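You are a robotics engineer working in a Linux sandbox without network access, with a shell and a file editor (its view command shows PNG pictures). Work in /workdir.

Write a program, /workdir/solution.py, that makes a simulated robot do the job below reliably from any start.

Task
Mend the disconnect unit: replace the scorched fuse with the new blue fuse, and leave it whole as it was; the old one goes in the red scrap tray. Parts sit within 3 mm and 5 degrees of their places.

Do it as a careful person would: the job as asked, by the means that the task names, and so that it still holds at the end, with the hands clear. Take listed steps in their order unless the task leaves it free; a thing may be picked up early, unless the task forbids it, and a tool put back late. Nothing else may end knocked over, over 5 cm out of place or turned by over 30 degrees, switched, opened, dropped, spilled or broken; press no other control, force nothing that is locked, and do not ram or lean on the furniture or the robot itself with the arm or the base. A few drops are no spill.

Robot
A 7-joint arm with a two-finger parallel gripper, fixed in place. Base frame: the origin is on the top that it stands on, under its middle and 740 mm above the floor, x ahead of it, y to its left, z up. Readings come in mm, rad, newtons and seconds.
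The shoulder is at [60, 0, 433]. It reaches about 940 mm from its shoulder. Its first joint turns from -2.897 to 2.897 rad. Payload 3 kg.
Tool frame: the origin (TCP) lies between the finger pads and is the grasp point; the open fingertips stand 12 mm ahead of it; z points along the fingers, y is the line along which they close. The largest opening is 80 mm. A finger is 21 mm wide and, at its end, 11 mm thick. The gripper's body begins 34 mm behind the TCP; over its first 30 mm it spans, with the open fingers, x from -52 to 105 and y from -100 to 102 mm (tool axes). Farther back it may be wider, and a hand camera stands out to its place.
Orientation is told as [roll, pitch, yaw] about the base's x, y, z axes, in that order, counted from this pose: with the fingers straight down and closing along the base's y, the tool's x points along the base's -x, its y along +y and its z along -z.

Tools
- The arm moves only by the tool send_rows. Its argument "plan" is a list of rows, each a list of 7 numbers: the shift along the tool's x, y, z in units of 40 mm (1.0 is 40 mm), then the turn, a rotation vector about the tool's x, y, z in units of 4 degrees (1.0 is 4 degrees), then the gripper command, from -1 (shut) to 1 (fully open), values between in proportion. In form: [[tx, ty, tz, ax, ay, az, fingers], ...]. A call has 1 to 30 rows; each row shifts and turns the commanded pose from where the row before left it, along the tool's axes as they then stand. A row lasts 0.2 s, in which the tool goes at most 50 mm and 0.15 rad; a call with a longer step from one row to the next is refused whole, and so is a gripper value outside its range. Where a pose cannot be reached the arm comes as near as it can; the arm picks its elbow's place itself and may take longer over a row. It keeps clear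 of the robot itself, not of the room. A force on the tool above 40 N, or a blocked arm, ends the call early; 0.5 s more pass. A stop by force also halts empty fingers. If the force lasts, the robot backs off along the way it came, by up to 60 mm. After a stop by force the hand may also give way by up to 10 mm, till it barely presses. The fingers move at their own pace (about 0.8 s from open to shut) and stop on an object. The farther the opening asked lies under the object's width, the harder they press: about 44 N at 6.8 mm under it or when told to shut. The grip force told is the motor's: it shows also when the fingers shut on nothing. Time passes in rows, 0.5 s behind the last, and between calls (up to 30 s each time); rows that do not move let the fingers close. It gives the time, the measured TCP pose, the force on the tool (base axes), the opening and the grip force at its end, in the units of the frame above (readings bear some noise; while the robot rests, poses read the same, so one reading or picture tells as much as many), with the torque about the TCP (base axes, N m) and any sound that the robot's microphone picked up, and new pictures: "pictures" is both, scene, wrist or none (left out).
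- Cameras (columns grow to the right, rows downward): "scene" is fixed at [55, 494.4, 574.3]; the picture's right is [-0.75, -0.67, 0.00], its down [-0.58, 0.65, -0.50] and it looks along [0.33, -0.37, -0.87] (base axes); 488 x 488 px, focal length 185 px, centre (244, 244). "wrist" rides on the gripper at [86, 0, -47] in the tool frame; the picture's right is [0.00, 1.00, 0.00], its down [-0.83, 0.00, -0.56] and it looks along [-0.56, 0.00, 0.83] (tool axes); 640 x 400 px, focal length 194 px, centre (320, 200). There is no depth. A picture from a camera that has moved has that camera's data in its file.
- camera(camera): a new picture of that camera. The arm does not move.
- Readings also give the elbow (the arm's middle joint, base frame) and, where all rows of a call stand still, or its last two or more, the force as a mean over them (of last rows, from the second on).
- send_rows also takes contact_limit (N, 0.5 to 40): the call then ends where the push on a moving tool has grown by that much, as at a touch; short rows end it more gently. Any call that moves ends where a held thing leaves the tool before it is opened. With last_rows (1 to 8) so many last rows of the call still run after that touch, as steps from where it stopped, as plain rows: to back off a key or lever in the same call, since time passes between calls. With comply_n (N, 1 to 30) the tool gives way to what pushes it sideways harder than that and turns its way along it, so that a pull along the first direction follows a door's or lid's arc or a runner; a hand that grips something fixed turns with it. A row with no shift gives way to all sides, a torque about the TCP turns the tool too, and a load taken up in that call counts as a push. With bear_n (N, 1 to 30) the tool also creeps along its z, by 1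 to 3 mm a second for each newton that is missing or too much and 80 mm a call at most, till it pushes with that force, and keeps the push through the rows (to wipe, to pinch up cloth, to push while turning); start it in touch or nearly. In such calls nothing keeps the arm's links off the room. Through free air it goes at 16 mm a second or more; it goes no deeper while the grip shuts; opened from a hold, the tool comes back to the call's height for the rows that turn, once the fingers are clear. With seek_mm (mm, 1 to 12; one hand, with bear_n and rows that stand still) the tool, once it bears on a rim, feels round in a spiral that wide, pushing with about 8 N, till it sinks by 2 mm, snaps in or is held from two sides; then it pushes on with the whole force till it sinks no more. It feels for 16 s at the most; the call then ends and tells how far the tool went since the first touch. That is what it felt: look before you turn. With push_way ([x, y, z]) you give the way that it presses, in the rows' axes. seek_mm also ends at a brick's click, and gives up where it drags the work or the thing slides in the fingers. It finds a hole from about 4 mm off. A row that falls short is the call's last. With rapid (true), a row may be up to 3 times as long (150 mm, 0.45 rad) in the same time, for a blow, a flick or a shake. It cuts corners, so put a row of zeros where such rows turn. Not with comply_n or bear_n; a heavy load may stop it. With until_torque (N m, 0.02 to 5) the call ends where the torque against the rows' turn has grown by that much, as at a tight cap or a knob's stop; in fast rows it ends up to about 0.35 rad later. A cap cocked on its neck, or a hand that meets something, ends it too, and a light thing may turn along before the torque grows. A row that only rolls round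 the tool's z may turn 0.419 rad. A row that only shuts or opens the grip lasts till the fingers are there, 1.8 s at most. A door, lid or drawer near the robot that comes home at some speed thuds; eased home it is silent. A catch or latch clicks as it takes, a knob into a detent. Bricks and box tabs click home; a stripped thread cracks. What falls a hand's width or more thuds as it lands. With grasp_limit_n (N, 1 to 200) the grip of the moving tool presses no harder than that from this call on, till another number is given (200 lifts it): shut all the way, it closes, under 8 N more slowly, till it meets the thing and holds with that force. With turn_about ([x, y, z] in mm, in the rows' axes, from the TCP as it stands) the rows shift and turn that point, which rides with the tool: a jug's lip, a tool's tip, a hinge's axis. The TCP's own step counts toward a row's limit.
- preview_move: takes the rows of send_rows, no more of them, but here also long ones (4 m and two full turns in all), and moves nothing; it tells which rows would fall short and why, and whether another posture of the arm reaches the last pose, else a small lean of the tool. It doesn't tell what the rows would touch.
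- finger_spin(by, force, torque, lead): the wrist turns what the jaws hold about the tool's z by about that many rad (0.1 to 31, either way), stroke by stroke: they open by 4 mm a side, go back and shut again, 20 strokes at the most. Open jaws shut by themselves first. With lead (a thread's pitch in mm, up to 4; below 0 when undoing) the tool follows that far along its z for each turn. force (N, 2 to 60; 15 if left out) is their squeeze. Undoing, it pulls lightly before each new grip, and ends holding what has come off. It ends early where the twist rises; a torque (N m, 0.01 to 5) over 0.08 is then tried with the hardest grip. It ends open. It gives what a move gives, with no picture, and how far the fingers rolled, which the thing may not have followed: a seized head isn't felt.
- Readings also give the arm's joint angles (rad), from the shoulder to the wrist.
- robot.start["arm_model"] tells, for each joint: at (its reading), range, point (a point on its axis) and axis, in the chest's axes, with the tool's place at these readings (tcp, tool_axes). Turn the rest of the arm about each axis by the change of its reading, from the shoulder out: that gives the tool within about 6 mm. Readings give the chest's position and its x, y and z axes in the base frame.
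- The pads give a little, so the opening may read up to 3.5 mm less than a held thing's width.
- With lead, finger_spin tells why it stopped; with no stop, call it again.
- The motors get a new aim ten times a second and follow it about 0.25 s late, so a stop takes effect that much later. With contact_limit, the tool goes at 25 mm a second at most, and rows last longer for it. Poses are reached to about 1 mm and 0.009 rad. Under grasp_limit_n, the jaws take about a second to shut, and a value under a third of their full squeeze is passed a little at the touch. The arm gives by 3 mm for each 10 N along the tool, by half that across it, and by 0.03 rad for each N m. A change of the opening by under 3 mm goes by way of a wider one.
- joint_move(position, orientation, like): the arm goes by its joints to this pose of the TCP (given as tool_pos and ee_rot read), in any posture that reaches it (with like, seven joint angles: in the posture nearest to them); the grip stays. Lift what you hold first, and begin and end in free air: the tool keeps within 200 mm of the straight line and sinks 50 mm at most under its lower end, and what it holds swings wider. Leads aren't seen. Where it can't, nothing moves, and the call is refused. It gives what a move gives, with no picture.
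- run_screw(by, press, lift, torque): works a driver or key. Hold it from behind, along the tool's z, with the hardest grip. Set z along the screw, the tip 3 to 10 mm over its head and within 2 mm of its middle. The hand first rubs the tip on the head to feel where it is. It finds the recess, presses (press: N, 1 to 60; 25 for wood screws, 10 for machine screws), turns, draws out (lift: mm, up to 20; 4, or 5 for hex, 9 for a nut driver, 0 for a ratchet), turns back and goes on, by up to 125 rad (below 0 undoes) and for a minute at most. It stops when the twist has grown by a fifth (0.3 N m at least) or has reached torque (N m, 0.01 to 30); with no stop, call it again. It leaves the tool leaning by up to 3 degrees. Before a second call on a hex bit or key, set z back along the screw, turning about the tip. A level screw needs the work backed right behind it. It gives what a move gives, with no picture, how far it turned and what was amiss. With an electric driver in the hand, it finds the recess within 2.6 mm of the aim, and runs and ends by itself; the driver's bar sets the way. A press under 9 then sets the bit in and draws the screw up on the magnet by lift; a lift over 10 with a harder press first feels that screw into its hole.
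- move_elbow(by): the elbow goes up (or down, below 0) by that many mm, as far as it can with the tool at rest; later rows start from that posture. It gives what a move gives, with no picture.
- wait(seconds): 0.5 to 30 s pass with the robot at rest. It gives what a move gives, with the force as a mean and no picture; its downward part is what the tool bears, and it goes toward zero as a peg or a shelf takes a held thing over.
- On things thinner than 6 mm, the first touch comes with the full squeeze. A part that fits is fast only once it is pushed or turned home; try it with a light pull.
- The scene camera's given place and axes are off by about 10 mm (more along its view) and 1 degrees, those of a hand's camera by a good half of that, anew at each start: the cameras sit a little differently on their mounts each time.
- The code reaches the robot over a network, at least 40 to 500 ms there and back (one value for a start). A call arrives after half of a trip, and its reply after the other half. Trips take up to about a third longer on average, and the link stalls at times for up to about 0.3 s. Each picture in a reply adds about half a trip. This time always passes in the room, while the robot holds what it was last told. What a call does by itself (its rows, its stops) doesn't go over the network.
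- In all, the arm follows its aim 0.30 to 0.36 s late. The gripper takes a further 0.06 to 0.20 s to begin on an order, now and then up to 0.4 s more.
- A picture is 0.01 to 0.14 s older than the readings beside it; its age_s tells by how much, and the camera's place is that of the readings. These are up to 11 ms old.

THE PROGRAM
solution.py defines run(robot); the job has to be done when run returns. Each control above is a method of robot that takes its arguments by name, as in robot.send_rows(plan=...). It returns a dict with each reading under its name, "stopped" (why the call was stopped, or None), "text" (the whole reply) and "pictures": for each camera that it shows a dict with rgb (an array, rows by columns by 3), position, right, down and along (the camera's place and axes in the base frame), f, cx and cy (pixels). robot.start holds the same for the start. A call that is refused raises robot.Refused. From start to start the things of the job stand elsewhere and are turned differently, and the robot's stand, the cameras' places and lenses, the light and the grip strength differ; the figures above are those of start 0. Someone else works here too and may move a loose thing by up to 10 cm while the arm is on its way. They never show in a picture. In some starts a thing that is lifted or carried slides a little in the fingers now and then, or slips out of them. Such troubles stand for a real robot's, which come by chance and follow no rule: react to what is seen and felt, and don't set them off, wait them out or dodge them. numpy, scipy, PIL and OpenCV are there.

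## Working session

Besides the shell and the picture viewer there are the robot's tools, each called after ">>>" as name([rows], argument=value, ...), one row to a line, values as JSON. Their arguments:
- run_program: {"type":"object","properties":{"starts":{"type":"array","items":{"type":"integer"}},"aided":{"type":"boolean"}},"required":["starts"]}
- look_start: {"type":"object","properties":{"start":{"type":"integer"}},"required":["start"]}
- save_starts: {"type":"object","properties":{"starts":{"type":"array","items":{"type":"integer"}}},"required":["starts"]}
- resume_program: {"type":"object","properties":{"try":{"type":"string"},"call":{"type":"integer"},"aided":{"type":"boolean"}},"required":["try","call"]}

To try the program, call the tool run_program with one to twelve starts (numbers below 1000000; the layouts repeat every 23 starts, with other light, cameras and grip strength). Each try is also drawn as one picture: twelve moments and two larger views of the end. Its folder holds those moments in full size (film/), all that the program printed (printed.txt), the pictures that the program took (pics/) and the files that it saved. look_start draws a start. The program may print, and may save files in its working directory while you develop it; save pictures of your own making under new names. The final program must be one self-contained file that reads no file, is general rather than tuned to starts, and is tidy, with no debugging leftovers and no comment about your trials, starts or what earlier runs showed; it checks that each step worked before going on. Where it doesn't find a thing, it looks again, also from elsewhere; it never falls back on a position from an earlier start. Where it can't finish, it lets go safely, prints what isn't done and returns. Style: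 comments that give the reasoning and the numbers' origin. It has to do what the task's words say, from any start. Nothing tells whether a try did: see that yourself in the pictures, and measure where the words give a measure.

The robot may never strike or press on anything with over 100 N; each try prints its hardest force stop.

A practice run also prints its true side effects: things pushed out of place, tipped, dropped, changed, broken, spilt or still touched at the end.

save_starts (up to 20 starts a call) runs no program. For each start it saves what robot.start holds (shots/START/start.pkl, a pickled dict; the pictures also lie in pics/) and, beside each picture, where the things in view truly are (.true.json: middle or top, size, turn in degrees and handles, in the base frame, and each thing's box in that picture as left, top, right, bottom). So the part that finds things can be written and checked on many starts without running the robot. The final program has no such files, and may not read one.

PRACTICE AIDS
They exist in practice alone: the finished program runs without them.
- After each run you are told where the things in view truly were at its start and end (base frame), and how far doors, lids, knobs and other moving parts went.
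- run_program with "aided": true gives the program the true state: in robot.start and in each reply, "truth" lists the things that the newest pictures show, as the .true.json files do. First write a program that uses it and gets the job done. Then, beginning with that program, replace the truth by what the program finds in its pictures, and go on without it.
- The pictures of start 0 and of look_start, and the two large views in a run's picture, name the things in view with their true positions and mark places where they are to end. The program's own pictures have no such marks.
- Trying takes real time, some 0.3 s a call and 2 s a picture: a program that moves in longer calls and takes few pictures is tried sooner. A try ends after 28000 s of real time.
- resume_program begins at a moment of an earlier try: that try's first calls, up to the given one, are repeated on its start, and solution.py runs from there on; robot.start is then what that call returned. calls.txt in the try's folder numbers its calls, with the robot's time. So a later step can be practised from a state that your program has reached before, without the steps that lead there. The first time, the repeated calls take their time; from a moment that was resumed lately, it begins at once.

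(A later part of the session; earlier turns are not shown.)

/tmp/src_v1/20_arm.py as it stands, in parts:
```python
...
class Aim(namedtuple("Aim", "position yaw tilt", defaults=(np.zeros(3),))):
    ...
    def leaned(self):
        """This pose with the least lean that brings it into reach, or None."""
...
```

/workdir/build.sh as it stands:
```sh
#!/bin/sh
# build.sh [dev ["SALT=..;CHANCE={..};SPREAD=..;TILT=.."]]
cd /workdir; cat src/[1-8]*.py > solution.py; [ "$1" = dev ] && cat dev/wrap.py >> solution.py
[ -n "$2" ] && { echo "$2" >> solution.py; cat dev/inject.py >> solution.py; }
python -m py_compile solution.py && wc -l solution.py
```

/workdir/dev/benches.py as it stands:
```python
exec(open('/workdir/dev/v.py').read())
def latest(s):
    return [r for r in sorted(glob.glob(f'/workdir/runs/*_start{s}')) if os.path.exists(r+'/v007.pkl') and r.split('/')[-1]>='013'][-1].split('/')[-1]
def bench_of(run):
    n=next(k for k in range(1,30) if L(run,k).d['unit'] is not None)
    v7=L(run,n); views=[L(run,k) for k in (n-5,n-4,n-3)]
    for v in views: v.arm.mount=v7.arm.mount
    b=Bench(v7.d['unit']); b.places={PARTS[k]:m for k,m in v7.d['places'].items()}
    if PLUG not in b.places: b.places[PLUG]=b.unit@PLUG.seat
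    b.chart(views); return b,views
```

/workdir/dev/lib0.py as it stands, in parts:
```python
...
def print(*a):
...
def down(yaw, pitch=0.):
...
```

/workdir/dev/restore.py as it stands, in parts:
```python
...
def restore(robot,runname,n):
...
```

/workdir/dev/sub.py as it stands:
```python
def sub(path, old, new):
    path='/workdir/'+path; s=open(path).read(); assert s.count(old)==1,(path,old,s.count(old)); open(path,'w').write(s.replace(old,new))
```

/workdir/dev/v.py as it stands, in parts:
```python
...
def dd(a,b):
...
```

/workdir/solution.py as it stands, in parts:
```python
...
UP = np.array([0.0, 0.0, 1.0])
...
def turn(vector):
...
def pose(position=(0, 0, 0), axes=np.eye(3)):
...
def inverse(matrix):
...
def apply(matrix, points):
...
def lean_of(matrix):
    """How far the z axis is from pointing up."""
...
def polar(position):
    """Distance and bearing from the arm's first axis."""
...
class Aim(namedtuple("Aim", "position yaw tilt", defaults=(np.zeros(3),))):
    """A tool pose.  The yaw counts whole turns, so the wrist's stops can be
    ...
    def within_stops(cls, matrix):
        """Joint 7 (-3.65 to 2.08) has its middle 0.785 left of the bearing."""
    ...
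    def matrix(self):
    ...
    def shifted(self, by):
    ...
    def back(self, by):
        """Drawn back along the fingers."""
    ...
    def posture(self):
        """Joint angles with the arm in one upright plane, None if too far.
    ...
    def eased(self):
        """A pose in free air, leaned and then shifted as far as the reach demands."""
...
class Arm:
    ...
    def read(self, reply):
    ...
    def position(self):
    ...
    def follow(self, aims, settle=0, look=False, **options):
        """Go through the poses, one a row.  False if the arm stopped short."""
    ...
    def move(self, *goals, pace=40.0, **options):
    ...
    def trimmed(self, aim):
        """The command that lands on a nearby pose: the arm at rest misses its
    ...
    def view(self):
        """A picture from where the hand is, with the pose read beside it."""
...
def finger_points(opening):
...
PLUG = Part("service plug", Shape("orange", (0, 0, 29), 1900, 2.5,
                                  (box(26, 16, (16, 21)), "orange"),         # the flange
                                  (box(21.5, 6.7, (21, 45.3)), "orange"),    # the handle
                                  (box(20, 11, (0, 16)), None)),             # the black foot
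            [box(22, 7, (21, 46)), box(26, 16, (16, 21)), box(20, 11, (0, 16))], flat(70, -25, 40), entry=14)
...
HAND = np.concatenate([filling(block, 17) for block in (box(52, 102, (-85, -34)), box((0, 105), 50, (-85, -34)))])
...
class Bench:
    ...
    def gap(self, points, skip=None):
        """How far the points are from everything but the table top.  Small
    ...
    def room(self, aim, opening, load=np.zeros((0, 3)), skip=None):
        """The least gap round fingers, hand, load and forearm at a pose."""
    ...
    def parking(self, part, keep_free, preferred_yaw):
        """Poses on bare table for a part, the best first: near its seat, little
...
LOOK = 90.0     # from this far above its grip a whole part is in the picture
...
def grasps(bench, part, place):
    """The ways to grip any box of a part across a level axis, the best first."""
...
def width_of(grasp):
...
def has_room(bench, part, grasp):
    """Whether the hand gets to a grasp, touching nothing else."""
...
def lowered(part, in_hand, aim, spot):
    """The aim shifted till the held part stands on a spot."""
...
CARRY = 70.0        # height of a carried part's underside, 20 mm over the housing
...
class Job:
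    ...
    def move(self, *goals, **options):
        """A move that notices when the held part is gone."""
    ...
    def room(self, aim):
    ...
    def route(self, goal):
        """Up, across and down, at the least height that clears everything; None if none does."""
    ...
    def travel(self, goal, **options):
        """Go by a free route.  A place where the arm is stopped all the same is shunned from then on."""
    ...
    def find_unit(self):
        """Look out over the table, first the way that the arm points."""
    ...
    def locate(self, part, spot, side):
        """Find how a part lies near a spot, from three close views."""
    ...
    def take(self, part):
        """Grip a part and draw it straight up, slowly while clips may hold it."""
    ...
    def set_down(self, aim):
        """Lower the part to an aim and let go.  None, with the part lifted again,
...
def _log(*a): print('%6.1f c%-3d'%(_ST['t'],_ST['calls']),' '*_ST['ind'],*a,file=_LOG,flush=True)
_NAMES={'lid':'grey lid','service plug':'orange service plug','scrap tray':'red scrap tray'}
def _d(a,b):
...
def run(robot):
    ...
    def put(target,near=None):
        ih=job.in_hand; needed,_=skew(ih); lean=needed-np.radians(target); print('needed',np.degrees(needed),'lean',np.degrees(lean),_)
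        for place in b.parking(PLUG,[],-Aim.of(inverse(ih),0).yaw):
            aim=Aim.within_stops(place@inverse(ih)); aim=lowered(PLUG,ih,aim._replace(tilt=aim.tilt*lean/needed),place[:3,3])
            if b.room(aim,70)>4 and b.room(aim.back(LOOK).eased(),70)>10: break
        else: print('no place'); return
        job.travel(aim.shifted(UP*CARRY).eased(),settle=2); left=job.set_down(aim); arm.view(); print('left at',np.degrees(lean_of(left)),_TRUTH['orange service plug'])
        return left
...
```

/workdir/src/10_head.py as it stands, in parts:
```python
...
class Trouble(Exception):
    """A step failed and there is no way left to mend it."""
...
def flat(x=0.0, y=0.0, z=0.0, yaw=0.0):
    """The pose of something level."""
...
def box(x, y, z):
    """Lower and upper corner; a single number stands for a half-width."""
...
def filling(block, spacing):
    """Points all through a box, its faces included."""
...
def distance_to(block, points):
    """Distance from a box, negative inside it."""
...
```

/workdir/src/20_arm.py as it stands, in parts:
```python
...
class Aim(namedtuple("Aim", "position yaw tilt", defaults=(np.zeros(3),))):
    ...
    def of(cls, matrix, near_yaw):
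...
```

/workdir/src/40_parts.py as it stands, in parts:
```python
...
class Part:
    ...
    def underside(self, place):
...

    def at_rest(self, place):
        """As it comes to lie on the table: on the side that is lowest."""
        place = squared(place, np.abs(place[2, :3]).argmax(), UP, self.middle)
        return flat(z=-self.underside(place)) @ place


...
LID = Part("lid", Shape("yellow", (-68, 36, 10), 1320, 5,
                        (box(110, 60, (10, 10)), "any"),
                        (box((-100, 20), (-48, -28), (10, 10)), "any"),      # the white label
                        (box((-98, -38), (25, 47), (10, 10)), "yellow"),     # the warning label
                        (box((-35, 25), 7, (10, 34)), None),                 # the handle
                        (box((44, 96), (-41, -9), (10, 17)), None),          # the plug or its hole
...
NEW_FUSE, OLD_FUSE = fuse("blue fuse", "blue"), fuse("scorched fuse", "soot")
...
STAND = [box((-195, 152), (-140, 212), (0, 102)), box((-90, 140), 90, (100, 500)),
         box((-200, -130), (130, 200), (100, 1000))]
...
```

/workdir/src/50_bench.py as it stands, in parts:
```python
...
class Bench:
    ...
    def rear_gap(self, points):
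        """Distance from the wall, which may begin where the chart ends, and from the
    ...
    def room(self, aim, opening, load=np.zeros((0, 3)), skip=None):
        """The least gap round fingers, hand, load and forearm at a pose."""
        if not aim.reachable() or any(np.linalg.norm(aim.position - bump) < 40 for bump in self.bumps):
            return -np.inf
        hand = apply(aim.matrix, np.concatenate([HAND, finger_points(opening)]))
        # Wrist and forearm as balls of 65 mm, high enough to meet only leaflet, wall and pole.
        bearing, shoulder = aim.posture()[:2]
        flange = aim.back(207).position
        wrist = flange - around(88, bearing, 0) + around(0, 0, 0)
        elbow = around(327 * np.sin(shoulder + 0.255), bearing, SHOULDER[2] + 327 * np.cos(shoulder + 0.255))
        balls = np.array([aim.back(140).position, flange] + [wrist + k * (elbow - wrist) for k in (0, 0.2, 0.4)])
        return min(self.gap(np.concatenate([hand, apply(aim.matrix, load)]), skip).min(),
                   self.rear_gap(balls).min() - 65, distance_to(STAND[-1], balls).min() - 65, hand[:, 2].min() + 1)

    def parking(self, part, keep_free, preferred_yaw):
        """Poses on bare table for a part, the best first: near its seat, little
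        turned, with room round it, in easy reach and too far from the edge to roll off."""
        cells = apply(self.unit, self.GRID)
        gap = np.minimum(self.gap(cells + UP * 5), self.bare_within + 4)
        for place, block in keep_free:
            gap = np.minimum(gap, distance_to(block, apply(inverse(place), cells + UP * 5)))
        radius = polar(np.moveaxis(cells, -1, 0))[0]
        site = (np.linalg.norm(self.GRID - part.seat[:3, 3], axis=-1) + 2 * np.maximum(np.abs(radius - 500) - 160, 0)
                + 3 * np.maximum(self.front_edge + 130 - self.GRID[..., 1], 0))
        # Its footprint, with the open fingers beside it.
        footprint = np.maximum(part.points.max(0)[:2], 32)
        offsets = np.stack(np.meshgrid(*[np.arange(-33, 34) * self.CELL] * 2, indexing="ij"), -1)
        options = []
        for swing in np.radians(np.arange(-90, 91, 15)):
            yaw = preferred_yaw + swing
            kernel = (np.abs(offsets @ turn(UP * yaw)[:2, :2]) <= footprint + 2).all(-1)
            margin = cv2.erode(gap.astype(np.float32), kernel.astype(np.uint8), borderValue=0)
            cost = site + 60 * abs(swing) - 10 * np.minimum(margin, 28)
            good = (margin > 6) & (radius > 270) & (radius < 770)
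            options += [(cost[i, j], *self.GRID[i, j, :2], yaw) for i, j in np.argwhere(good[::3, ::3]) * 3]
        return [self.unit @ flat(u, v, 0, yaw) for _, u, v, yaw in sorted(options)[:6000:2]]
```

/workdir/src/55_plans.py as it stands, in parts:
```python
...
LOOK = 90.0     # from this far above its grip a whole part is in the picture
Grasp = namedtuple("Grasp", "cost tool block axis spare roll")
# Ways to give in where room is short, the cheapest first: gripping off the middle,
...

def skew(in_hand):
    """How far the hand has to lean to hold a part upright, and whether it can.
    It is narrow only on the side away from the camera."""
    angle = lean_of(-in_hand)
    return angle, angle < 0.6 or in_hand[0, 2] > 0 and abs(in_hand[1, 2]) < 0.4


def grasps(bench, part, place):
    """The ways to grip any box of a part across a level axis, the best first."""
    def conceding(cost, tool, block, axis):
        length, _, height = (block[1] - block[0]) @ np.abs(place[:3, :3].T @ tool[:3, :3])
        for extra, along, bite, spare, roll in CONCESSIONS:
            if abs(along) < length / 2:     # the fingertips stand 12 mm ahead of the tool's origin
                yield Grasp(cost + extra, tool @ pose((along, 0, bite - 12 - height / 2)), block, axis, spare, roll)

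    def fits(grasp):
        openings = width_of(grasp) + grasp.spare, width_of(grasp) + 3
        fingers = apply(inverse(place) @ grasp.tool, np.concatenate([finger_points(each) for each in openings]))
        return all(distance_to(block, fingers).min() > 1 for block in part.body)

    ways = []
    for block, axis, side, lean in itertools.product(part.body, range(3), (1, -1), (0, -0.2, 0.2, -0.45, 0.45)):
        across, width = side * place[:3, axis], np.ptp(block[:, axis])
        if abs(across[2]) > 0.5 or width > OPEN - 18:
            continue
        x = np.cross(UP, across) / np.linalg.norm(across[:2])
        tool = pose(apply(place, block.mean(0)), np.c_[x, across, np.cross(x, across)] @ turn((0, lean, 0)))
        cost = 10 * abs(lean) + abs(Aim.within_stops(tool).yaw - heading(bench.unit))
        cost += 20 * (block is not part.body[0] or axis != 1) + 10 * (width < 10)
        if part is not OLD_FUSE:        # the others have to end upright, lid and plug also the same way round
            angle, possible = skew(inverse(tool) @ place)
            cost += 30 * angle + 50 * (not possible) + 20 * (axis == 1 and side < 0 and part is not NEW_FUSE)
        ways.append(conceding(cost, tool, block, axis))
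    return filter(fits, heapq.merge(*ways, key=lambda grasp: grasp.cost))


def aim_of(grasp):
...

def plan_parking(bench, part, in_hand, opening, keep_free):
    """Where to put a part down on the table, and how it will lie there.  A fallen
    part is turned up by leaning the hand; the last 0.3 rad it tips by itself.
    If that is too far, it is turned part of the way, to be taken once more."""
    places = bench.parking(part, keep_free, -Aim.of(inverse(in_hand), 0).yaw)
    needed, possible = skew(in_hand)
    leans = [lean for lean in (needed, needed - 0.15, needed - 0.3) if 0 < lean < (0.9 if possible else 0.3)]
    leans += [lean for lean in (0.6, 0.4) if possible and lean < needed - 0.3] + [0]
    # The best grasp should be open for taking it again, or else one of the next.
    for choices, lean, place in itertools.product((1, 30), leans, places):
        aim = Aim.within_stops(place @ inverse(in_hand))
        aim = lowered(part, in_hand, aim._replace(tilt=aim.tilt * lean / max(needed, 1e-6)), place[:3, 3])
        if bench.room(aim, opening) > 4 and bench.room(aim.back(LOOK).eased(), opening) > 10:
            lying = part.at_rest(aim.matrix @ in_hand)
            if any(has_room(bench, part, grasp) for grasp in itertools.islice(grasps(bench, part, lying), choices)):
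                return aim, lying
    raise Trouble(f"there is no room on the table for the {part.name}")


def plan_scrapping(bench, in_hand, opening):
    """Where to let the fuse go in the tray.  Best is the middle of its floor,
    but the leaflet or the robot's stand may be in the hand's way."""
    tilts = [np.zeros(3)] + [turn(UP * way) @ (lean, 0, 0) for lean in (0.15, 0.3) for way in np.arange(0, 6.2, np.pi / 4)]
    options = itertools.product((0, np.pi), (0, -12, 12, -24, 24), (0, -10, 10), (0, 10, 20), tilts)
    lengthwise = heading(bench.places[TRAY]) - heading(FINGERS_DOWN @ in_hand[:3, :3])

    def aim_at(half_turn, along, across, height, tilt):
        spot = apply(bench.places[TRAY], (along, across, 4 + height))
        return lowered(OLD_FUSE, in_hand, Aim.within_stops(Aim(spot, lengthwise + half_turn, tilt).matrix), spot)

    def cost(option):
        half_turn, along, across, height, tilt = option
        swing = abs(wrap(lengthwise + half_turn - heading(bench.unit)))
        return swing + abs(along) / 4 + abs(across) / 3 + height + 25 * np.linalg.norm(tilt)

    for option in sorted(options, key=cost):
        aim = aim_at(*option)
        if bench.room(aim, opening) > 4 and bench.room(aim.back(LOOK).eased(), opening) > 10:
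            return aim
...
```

```bash
cd /workdir && cat > /tmp/exp.py <<'E'
def run(robot):
    job=Job(robot); job.find_unit(); b=job.bench; arm=job.arm
    def put(target):
        ih=job.in_hand; now=np.arctan2(ih[0,2],-ih[2,2]); print('in hand',np.degrees(now))
        best=None
        for place in b.parking(PLUG,[],0)[::3]:
            bearing=polar(place[:3,3])[1]
            for yaw in (bearing+np.pi,bearing):
                lean=now-np.radians(target)
                aim=Aim.within_stops(Aim(place[:3,3],yaw).matrix@pose(axes=turn((0,lean,0))))
                aim=lowered(PLUG,ih,aim,place[:3,3])
                if b.room(aim,62)>4 and b.room(aim.back(LOOK).eased(),62)>10: best=aim; break
            if best: break
        else: print('no place'); return
        print('plan',np.degrees(lean_of(best.matrix@ih)),np.degrees(lean))
        job.travel(aim.shifted(UP*CARRY).eased(),settle=2); left=job.set_down(aim); arm.view(); print('left at',np.degrees(lean_of(left)),_TRUTH['orange service plug'])
        job.fallen[PLUG]=left[:3,3]; job.locate(PLUG,apply(left,PLUG.middle),0)
    def forced(want):
        def grasp_for(part):
            gs=[g for g in itertools.islice(grasps(b,part,b.places[part]),6000) if g.axis==0 and g.cost<200]
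            def sk(g): ih=inverse(g.tool)@b.places[part]; return np.arctan2(ih[0,2],-ih[2,2])
            g=next(g for g in sorted(gs,key=lambda g:abs(sk(g)-want)*60+g.cost*0.3) if has_room(b,part,g)); arm.opening=width_of(g)+g.spare; return g
        job.grasp_for=grasp_for
    forced(-0.45); job.take(PLUG); put(-60)
    forced(1.0); job.take(PLUG); put(70)
    forced(1.0); job.take(PLUG); put(78)
    forced(1.0); job.take(PLUG); put(35)
    forced(1.0); job.take(PLUG); put(25)
E
./build.sh dev && cat /tmp/exp.py >> solution.py
```

```text
1405 solution.py
```

>>> run_program(starts=[4], aided=true)

```text
start 4: the program crashed; ended at 368 s after 75 calls; force stops 0; side effects: du plug is still touched; picture: runs/019_start4/film.png
truly, at the start (base frame, mm): blue fuse middle [399.0, 274.0, 15.0], turned -13.0 degrees; grey lid middle [467.0, 71.0, 61.0], turned 45.0 degrees; orange service plug middle [534.0, 102.0, 63.0], turned 45.0 degrees; red scrap tray top [301.0, 171.0, 4.0], turned 43.0 degrees
truly, at the end (base frame, mm): blue fuse middle [399.0, 274.0, 15.0], turned -13.0 degrees; grey lid middle [467.0, 71.0, 61.0], turned 45.0 degrees; orange service plug middle [494.0, 40.0, 297.0], turned 45.0 degrees; red scrap tray top [301.0, 171.0, 4.0], turned 43.0 degrees; red scrap tray middle [301.0, 171.0, 18.0], turned 43.0 degrees; yellow fuse middle [672.0, 205.0, 15.0], turned 45.0 degrees; green fuse middle [559.0, 318.0, 15.0], turned 45.0 degrees
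in hand -25.84066504204381
plan 60.00000000000001 34.15933495795619
left at 60.04624541135395 {'name': 'orange service plug', 'centre': [635.0, 277.0, 14.0], 'size': [52.0, 32.0, 46.0], 'yaw': 115.0, 'tilt': 109, 'foot_top_z': [-8.0, 37.0]}
in hand 83.79175021002875
plan 70.0 13.791750210028749
left at 69.81163125797896 {'name': 'orange service plug', 'centre': [576.0, 230.0, 14.0], 'size': [52.0, 32.0, 46.0], 'yaw': -65.0, 'tilt': 109, 'foot_top_z': [-8.0, 37.0]}
in hand 109.20588998269747
plan 78.0 31.205889982697478
left at 78.09420749351584 {'name': 'orange service plug', 'centre': [612.0, 269.0, 14.0], 'size': [52.0, 32.0, 46.0], 'yaw': -65.0, 'tilt': 109, 'foot_top_z': [-8.0, 37.0]}
in hand 98.43426262572817
no place
Traceback (most recent call last):
  File "solution.py", line 1433, in run
    forced(1.0); job.take(PLUG); put(25)
                 ~~~~~~~~^^^^^^
  File "solution.py", line 1373, in g
    pre=getattr(self,'in_hand',None); pre=None if pre is None else pre.copy(); r=f(self,*a,**k)
                                                                                 ~^^^^^^^^^^^^^
  File "solution.py", line 1138, in take
    grasp = self.grasp = self.approach(part)
                         ~~~~~~~~~~~~~^^^^^^
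  File "solution.py", line 1373, in g
    pre=getattr(self,'in_hand',None); pre=None if pre is None else pre.copy(); r=f(self,*a,**k)
                                                                                 ~^^^^^^^^^^^^^
  File "solution.py", line 1118, in approach
    self.search(part)
    ~~~~~~~~~~~^^^^^^
  File "solution.py", line 1053, in search
    raise Trouble(f"the {part.name} is nowhere to be seen")
<run_path>.Trouble: the service plug is nowhere to be seen
```

```bash
cd /workdir && grep -n "\-> at\|view" runs/019_start4/log.txt | cut -c1-150 | sed -n 8,26p; cat > /tmp/exp.py <<'E'
def run(robot):
    job=restore(robot,'019_start4',12); b=job.bench; arm=job.arm
    b.places.pop(PLUG,None); b.seated.discard(PLUG)
    T=lambda: (arm.view(),_TRUTH['orange service plug'])[1]
    job.locate(PLUG,np.array([576,230,14.]),0) if 0 else job.locate(PLUG,np.array(T()['centre']),0)
    P=b.places[PLUG]
    across=P[:3,0]*[1,1,0]; across/=np.linalg.norm(across)
    for side in (1,-1):
        x=np.cross(UP,side*across); end=apply(P,(0,0,46)); out=P[:3,2]*[1,1,0]; out/=np.linalg.norm(out)
        tcp=end+out*(10.5-8); tcp[2]=12+4
        aim=Aim.within_stops(pose(tcp,np.c_[x,side*across,np.cross(x,side*across)]))
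        if b.room(aim,62,skip=PLUG)>2: break
    arm.opening=62; job.travel(aim.back(90),settle=2); arm.move(aim.back(20),pace=15,settle=2); arm.move(arm.trimmed(aim),pace=3,contact_limit=6,settle=2)
    f0=robot.wait(seconds=8)['mean force']
    arm.opening=0; arm.follow([],settle=10,grasp_limit_n=6); print('w',arm.width,arm.reply['grasp_force'],T())
    arm.move(aim.shifted(UP*40),pace=3,settle=3); print('w',arm.width,arm.reply['grasp_force'],T())
    print('weight',np.array(robot.wait(seconds=8)['mean force'])-f0)
    for g in (4,3,2,1.5,1):
        arm.follow([],settle=10,grasp_limit_n=g); print(g,'w',arm.width,arm.reply['grasp_force'],T())
E
./build.sh dev && cat dev/restore.py /tmp/exp.py >> solution.py
```

```text
25: 102.2 c21     view 8 q5 0.75 miss [ 0.8 -1.   0.9 -0.2  0.  -0.2]
26: 104.6 c22     view 9 q5 0.71 miss [ 0.9  0.4  1.  -0.2  0.  -0.2]
27: 107.2 c23     view 10 q5 0.70 miss [-0.2 -0.1  0.8 -0.2  0.  -0.2]
29: 107.2 c23     -> at [252.  32.  21.] [244.   35.3  21.3  93.7  65.9  46.1] truth-est [-0.7  0.7  0.7] yaw -0.1 tilt 109 vs 110
33: 126.2 c25         view 11 q5 0.15 miss [-0.3 -0.8  0.6 -0.1  0.  -0.2]
36: 136.9 c26       view 12 q5 0.17 miss [-0.4 -0.8  0.5 -0.1  0.  -0.2]
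45: 170.4 c38   view 13 q5 0.73 miss [ 0.7  0.  -0.4  0.1 -0.2  0.2]
47: 173.2 c39     view 14 q5 0.81 miss [-0.1 -0.1  0.1  0.1 -0.2  0.4]
48: 175.6 c40     view 15 q5 0.76 miss [ 0.2  0.9 -0.5  0.1 -0.2  0.4]
49: 178.2 c41     view 16 q5 0.75 miss [ 1.3 -0.4 -0.7  0.1 -0.2  0.4]
51: 178.2 c41     -> at [203.  30.  17.] [210.7  28.5  21.  -94.3 -65.   47.3] truth-est [-0.5 -0.6 -0.1] yaw 0.2 tilt 109 vs 109
55: 192.5 c42         view 17 q5 0.91 miss [-0.8 -0.5  0.3 -0.1 -0.1  0.3]
58: 204.6 c43       view 18 q5 1.00 miss [-0.3  0.2 -0.5 -0.1 -0.1  0.3]
67: 232.5 c54   view 19 q5 0.56 miss [ 0.4 -0.2 -0.2 -0.   0.1  0.1]
69: 236.2 c55     view 20 q5 0.71 miss [ 1.1 -0.3 -0.8  0.1  0.   0.1]
70: 238.6 c56     view 21 q5 0.67 miss [-1.3 -1.9 -1.7  0.1  0.1  0.1]
71: 241.2 c57     view 22 q5 0.67 miss [ 2.  -1.8 -0.9  0.1  0.1  0.1]
73: 241.2 c57     -> at [253.  33.  17.] [263.8  30.3  21.7 -94.8 -65.8  47.2] truth-est [-0.1 -0.4  0.2] yaw -0.2 tilt 109 vs 110
77: 255.8 c58         view 23 q5 1.02 miss [ 1.1 -2.1  0.2  0.1  0.1  0. ]
1405 solution.py
```

>>> resume_program(try="019_start4", call=41, aided=true)

```text
start 4: the program ran to its end; ended at 249 s after 22 calls; force stops 0; side effects: du plug is still touched; picture: runs/020_start4/film.png
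truly, at the start (base frame, mm): blue fuse middle [399.0, 274.0, 15.0], turned -13.0 degrees; grey lid middle [467.0, 71.0, 61.0], turned 45.0 degrees; orange service plug middle [534.0, 102.0, 63.0], turned 45.0 degrees; red scrap tray top [301.0, 171.0, 4.0], turned 43.0 degrees
truly, at the end (base frame, mm): blue fuse middle [399.0, 274.0, 15.0], turned -13.0 degrees; grey lid middle [467.0, 71.0, 61.0], turned 45.0 degrees; orange service plug middle [576.0, 232.0, 50.0], turned -65.0 degrees; red scrap tray top [301.0, 171.0, 4.0], turned 43.0 degrees; green fuse middle [559.0, 318.0, 15.0], turned 45.0 degrees; yellow fuse middle [672.0, 205.0, 15.0], turned 45.0 degrees; red scrap tray middle [301.0, 171.0, 18.0], turned 43.0 degrees; leaflet middle [293.0, 424.0, 133.0], turned 47.0 degrees
w 43.4 8.3 {'name': 'orange service plug', 'centre': [575.0, 230.0, 14.0], 'size': [52.0, 32.0, 46.0], 'yaw': -65.0, 'tilt': 109, 'foot_top_z': [-8.0, 37.0]}
w 43.4 8.1 {'name': 'orange service plug', 'centre': [576.0, 232.0, 50.0], 'size': [52.0, 32.0, 46.0], 'yaw': -65.0, 'tilt': 109, 'foot_top_z': [27.0, 73.0]}
weight [ 0.36  0.32 -5.75]
4 w 43.8 4.2 {'name': 'orange service plug', 'centre': [576.0, 232.0, 51.0], 'size': [52.0, 32.0, 46.0], 'yaw': -65.0, 'tilt': 109, 'foot_top_z': [28.0, 74.0]}
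3 w 43.8 4.4 {'name': 'orange service plug', 'centre': [576.0, 232.0, 51.0], 'size': [52.0, 32.0, 46.0], 'yaw': -65.0, 'tilt': 109, 'foot_top_z': [28.0, 74.0]}
2 w 43.8 4.1 {'name': 'orange service plug', 'centre': [576.0, 232.0, 51.0], 'size': [52.0, 32.0, 46.0], 'yaw': -65.0, 'tilt': 109, 'foot_top_z': [28.0, 74.0]}
1.5 w 43.8 3.5 {'name': 'orange service plug', 'centre': [576.0, 232.0, 51.0], 'size': [52.0, 32.0, 46.0], 'yaw': -65.0, 'tilt': 109, 'foot_top_z': [28.0, 73.0]}
1 w 43.8 3.3 {'name': 'orange service plug', 'centre': [576.0, 232.0, 50.0], 'size': [52.0, 32.0, 46.0], 'yaw': -65.0, 'tilt': 109, 'foot_top_z': [27.0, 73.0]}
```

```bash
cd /workdir && grep '!' runs/020_start4/log.txt | cut -c1-220; cat > /tmp/exp.py <<'E'
def run(robot):
    job=restore(robot,'019_start4',7); b=job.bench; arm=job.arm
    def probe(lean,opening,yaw_off):
        arm.opening=opening
        for place in b.parking(PLUG,[],0)[::3]:
            bearing=polar(place[:3,3])[1]
            aim=Aim.within_stops(Aim(place[:3,3],bearing+yaw_off).matrix@pose(axes=turn((0,lean,0))))
            low=apply(aim.matrix,np.r_[HAND,finger_points(opening)])[:,2].min(); a=aim.shifted(UP*(6-low))
            balls=np.array([a.back(140).position,a.back(207).position])
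            if b.room(a,opening)>5 and b.gap(apply(a.shifted(-UP*25).matrix,HAND)).min()>5 and b.gap(balls-UP*20).min()>65 and job.route(a.shifted(UP*60)): break
        else: print(lean,'no place'); return
        job.travel(a.shifted(UP*60),settle=2); arm.move(a.shifted(UP*6),pace=10,contact_limit=4); ok=arm.move(a.shifted(-UP*45),pace=2,contact_limit=2.5)
        print('lean %.2f w %.0f model z %.1f touch z %.1f'%(lean,opening,-low,arm.position[2]),ok,arm.force,arm.reply['moment'],(arm.reply['stopped'] or arm.reply['text'])[:70],'r %.0f'%polar(a.position)[0],np.round(arm.reply['joint angles'],1))
        arm.move(a.shifted(UP*60),pace=10)
    for w in (80,62,44,26,2): probe(0,w,0)
    for lean in (0.7,1.0,1.2,1.4): probe(lean,50,np.pi); 
    for lean in (-0.4,-0.6,-0.8): probe(lean,50,0)
E
./build.sh dev && cat dev/restore.py /tmp/exp.py >> solution.py; python - <<'E'
exec(open('/workdir/dev/v.py').read())
a=Aim.within_stops(Aim(np.array([600,0,50.]),np.pi).matrix@pose(axes=turn((0,1.0,0)))); print(a, a.matrix[:3,2], a.matrix[:3,0], a.posture())
E
```

```text
1405 solution.py
Aim(position=array([600.,   0.,  50.]), yaw=np.float64(3.141592653589793), tilt=array([-0., -1.,  0.])) [ 0.84 -0.   -0.54] [ 0.54 -0.    0.84] [ 0.    1.17  0.    2.2   0.   -1.22 -3.14]
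```

```bash
cd /workdir && sed -i 's/probe(lean,50,np.pi); /probe(lean,50,0)/; s/(-0.4,-0.6,-0.8): probe(lean,50,0)/(-0.4,-0.6,-0.8): probe(lean,50,np.pi)/' /tmp/exp.py && ./build.sh dev && cat dev/restore.py /tmp/exp.py >> solution.py; tail -4 solution.py
```

```text
1405 solution.py
        arm.move(a.shifted(UP*60),pace=10)
    for w in (80,62,44,26,2): probe(0,w,0)
    for lean in (0.7,1.0,1.2,1.4): probe(lean,50,0)
    for lean in (-0.4,-0.6,-0.8): probe(lean,50,np.pi)
```

>>> resume_program(try="019_start4", call=7)

```text
start 4: the program ran to its end; ended at 210 s after 49 calls; force stops 0; side effects: none; picture: runs/021_start4/film.png
truly, at the start (base frame, mm): blue fuse middle [399.0, 274.0, 15.0], turned -13.0 degrees; grey lid middle [467.0, 71.0, 61.0], turned 45.0 degrees; orange service plug middle [534.0, 102.0, 63.0], turned 45.0 degrees; red scrap tray top [301.0, 171.0, 4.0], turned 43.0 degrees
truly, at the end (base frame, mm): blue fuse middle [399.0, 274.0, 15.0], turned -13.0 degrees; grey lid middle [467.0, 71.0, 61.0], turned 45.0 degrees; orange service plug middle [534.0, 102.0, 63.0], turned 45.0 degrees; red scrap tray top [301.0, 171.0, 4.0], turned 43.0 degrees; green fuse middle [559.0, 318.0, 15.0], turned 45.0 degrees; leaflet middle [293.0, 424.0, 133.0], turned 47.0 degrees; yellow fuse middle [672.0, 205.0, 15.0], turned 45.0 degrees; red scrap tray middle [301.0, 171.0, 18.0], turned 43.0 degrees
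lean 0.00 w 80 model z 12.0 touch z 11.9 False [-0.1  0.8  0.3] [-0.02, -0.03, 0.03] stopped in row 8: the force on the tool changed by as much as was aske r 700 [ 1.2  1.3 -0.6  1.3  0.9  0.8 -0.4]
lean 0.00 w 62 model z 12.0 touch z 12.2 False [-0.1  0.6  1.6] [-0.01, 0.01, -0.02] stopped in row 8: the force on the tool changed by as much as was aske r 700 [ 1.1  1.3 -0.6  1.3  0.8  0.8 -0.4]
lean 0.00 w 44 model z 12.0 touch z 12.3 False [0.7 0.  0.2] [0.0, 0.0, 0.0] stopped in row 8: the force on the tool changed by as much as was aske r 700 [ 1.1  1.3 -0.6  1.3  0.8  0.8 -0.4]
lean 0.00 w 26 model z 12.0 touch z 12.0 False [0.2 1.1 0.6] [-0.02, 0.0, 0.04] stopped in row 8: the force on the tool changed by as much as was aske r 700 [ 1.1  1.3 -0.6  1.3  0.8  0.8 -0.4]
lean 0.00 w 2 model z 12.0 touch z 12.1 False [-0.1 -0.7  1.6] [0.03, 0.02, -0.02] stopped in row 8: the force on the tool changed by as much as was aske r 700 [ 1.1  1.3 -0.5  1.3  0.8  0.8 -0.4]
lean 0.70 w 50 model z 15.9 touch z 15.9 False [-1.2  0.1  0.2] [0.02, 0.0, -0.03] stopped in row 9: the force on the tool changed by as much as was aske r 283 [ 0.5  1.  -0.7  2.4  1.   1.  -0.7]
lean 1.00 w 50 model z 25.4 touch z 19.4 False [ 0.2 -0.3  0. ] [0.01, 0.0, -0.03] stopped in row 12: the force on the tool changed by as much as was ask r 291 [-0.3  1.3 -0.8  2.1  0.9  1.5 -0.7]
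lean 1.20 w 50 model z 36.1 touch z 31.8 False [ 0.1 -0.2  0.5] [0.0, -0.02, 0.0] stopped in row 11: the force on the tool changed by as much as was ask r 291 [-0.4  1.3 -0.8  2.   0.7  1.7 -0.6]
lean 1.40 w 50 model z 45.5 touch z 43.9 False [0.6 0.4 0.4] [0.01, -0.04, 0.01] stopped in row 10: the force on the tool changed by as much as was ask r 291 [-0.4  1.4 -0.7  1.8  0.6  1.9 -0.6]
lean -0.40 w 50 model z 15.1 touch z 15.2 False [0.2 1.  0.8] [-0.01, 0.01, 0.02] stopped in row 9: the force on the tool changed by as much as was aske r 674 [ 0.4  1.3  0.1  0.9 -0.1  1.3 -3.1]
lean -0.60 w 50 model z 31.2 touch z 15.9 False [ 0.3 -0.1  0.6] [0.0, 0.0, 0.0] stopped in row 17: the force on the tool changed by as much as was ask r 640 [ 0.4  1.4  0.1  0.8 -0.1  1.5 -3.1]
lean -0.80 w 50 model z 51.6 touch z 34.2 False [0.7 0.8 0.8] [-0.02, -0.02, -0.04] stopped in row 18: the force on the tool changed by as much as was ask r 581 [ 0.6  1.3  0.2  1.  -0.1  1.6 -3.1]
```

```bash
cd /workdir && python - <<'E'
exec(open('/workdir/dev/sub.py').read())
p='src/40_parts.py'
s=open('/workdir/'+p).read(); a=s.index('HAND = ')
sub(p,s[a:],'''# Palm and camera in the tool frame: the specified box, less the corners that
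# were felt to be free by touching the table with the hand leaned.
HAND = np.concatenate([filling(block, 17) for block in (
    box(40, 102, (-34, -34)), box(52, 102, (-85, -44)), box((68, 91), 50, (-43, -43)), box((68, 105), 50, (-85, -59)))])
''')
sub(p,'''    def at_rest(self''','''    def righting(self, in_hand):
        """How far the hand has to lean to hold it upright, and how much of that may
        be left to its own weight: 70 % of the angle at which it would topple."""
        base, way = self.points[self.points[:, 2] == 0, :2], in_hand[2, :2]
        return lean_of(-in_hand), 0.7 * np.arctan2((base @ way).max(), self.middle[2] * np.linalg.norm(way))

    def at_rest(self''')
p='src/50_bench.py'
sub(p,'''        # Wrist and forearm as balls of 65 mm, high enough to meet only leaflet, wall and pole.
''','''        # Flange, wrist and forearm as balls of 65 mm.  The last two can meet only leaflet, wall and pole.
''')
s=open('/workdir/'+p).read(); a=s.index('        balls = np.array'); b=s.index('    def parking(')
sub(p,s[a:b],'''        forearm = np.array([wrist + share * (elbow - wrist) for share in (0, 0.2, 0.4)])
        balls = np.r_[self.gap(np.array([aim.back(140).position, flange]), skip),
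                      self.rear_gap(forearm), distance_to(STAND[-1], forearm)]
        return min(self.gap(np.r_[hand, apply(aim.matrix, load)], skip).min(), balls.min() - 65, hand[:, 2].min() + 1)

''')
sub(p,"np.radians(np.arange(-90, 91, 15))","np.radians(np.arange(-165, 181, 15))")
sub(p,'''        return [self.unit @ flat(u, v, 0, yaw) for _, u, v, yaw in sorted(options)[:6000:2]]''','''        options.sort()
        return [self.unit @ flat(u, v, 0, yaw) for _, u, v, yaw in options[:1000] + options[1000::7]]''')
p='src/55_plans.py'
s=open('/workdir/'+p).read(); a=s.index('def skew('); b=s.index('def grasps(')
sub(p,s[a:b],'''def can_right(part, in_hand):
    """Whether a held part can be stood up.  Just over the table, the hand can lean
    1.05 rad away from its camera, 0.75 towards it and little sideways."""
    needed, spare = part.righting(in_hand)
    return needed - spare < (0.3 if abs(in_hand[1, 2]) > 0.4 else 1.05 if in_hand[0, 2] > 0 else 0.75)


''')
sub(p,"(1, -1), (0, -0.2, 0.2, -0.45, 0.45)):","(1, -1), LEANS):")
sub(p,'''Grasp = namedtuple''','''LEANS = (0, -0.2, 0.2, -0.45, 0.45, -0.6, 0.6, -0.9)    # of the hand at a grasp, about the line of closing
Grasp = namedtuple''')
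sub(p,'''            angle, possible = skew(inverse(tool) @ place)
            cost += 30 * angle + 50 * (not possible) + 20 * (axis == 1 and side < 0 and part is not NEW_FUSE)
''','''            in_hand = inverse(tool) @ place
            cost += 30 * lean_of(-in_hand) if can_right(part, in_hand) else 120
            cost += 20 * (axis == 1 and side < 0 and part is not NEW_FUSE)
''')
s=open('/workdir/'+p).read(); a=s.index('def plan_parking('); b=s.index('def plan_scrapping(')
sub(p,s[a:b],'''def plan_parking(bench, part, in_hand, opening, keep_free):
    """Where to put a part down on the table, and how it will lie there.  A fallen part
    is stood up by leaning the hand.  If it is not held so that this can be done, it
    is laid where there is room to take it so, after a quarter turn if upside down."""
    places = bench.parking(part, keep_free, -Aim.of(inverse(in_hand), 0).yaw)
    needed, spare = part.righting(in_hand)
    leans = [max(needed - left, 0) for left in (0, spare / 2, spare) if can_right(part, in_hand) and needed - left < 1.2]
    # The best grasp should be open for taking it again, or else one of the next.
    for lean, choices in itertools.product(leans + [0.9] * bool(needed > 2.4) + [0], (1, 12)):
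        for place in places:
            aim = Aim.within_stops(place @ inverse(in_hand))
            aim = lowered(part, in_hand, aim._replace(tilt=aim.tilt * lean / max(needed, 1e-6)), place[:3, 3])
            if bench.room(aim, opening) > 4 and bench.room(aim.back(LOOK).eased(), opening) > 10:
                lying = aim.matrix @ in_hand
                lying = lying if lean == 0 and needed > spare else part.at_rest(lying)
                if any(has_room(bench, part, grasp) for grasp in itertools.islice(grasps(bench, part, lying), choices)):
                    return aim, lying
    raise Trouble(f"there is no room on the table for the {part.name}")


''')
E
cat > dev/plans.py <<'E'
# offline: righting plans on all layouts: plans.py PART ROLL PITCH starts...
exec(open('/workdir/dev/benches.py').read())
import time
part=globals()[sys.argv[1]]; roll,pitch=float(sys.argv[2]),float(sys.argv[3]); rng=np.random.default_rng(0)
for s in map(int,sys.argv[4:]):
    b,views=bench_of(latest(s)); t=time.time()
    keep=[(b.places[NEW_FUSE],box(45,45,50))]
    lid=plan_parking(b,LID,LID.usual_hold,32,keep)[1]
    plug=plan_parking(b,PLUG,PLUG.usual_hold,32,keep+[(lid,box(120,70,50))])[1]
    out=[s]; b.seated-={PLUG}
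    if part is NEW_FUSE: b.places[PLUG],b.places[LID]=plug,lid; del b.places[OLD_FUSE]; keep=[]; at=b.places[NEW_FUSE]
    else: at=plug@flat(yaw=rng.uniform(0,6.28))
    P=at@pose(axes=turn(np.radians((roll,pitch,0)))); P=flat(z=-part.underside(P))@P
    for k in range(4):
        b.places[part]=P
        try:
            g=next(g for g in grasps(b,part,P) if has_room(b,part,g)); ih=inverse(aim_of(g).matrix)@P; del b.places[part]
            aim,P=plan_parking(b,part,ih,width_of(g)+g.spare,keep)
        except (Trouble,StopIteration) as e: out.append(f'| FAIL {e}'); break
        out.append(f"| c{g.cost:.0f} w{width_of(g):.0f} g{np.linalg.norm(aim_of(g).tilt):.2f}{'n' if g.tool[2,0]>0 else 'c'} s{np.linalg.norm(aim.tilt):.2f} >{np.degrees(lean_of(aim.matrix@ih)):.0f} at{dd(b.unit,P)[:2].round()} {time.time()-t:.0f}s")
        if lean_of(P)<0.01: break
    print(*out,flush=True)
E
export OMP_NUM_THREADS=1; (timeout 560 python dev/plans.py PLUG 109 0 0 2 4 6 8 10 12 14 16 18 20 > /tmp/p1.txt 2>&1 & timeout 560 python dev/plans.py PLUG 109 0 1 3 5 7 9 11 13 15 17 19 > /tmp/p2.txt 2>&1; wait); cat /tmp/p1.txt /tmp/p2.txt
```

```text
0 | c141 w52 g0.00c s0.00 >109 at[262. 188.] 125s | c65 w52 g0.60c s0.99 >18 at[132. 200.] 129s
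2 | c140 w52 g0.00c s0.00 >109 at[110. 188.] 68s | c68 w52 g0.60c s0.99 >18 at[108. 176.] 72s
Traceback (most recent call last):
  File "/workdir/dev/plans.py", line 6, in <module>
    b,views=bench_of(latest(s)); t=time.time()
            ~~~~~~~~^^^^^^^^^^^
  File "<string>", line 6, in bench_of
  File "<string>", line 11, in L
  File "<string>", line 9, in lv
FileNotFoundError: [Errno 2] No such file or directory: '/workdir/runs/020_start4/v-04.pkl'
1 | c141 w52 g0.00c s0.00 >109 at[271. 189.] 131s | c66 w52 g0.60c s0.00 >75 at[298.  32.] 231s | c47 w44 g0.60c s0.70 >0 at[192.  32.] 231s
3 | c140 w52 g0.00c s0.00 >109 at[ 50. 176.] 76s | c68 w52 g0.60c s0.99 >18 at[ 72. 128.] 79s
5 | FAIL there is no room on the table for the service plug
```

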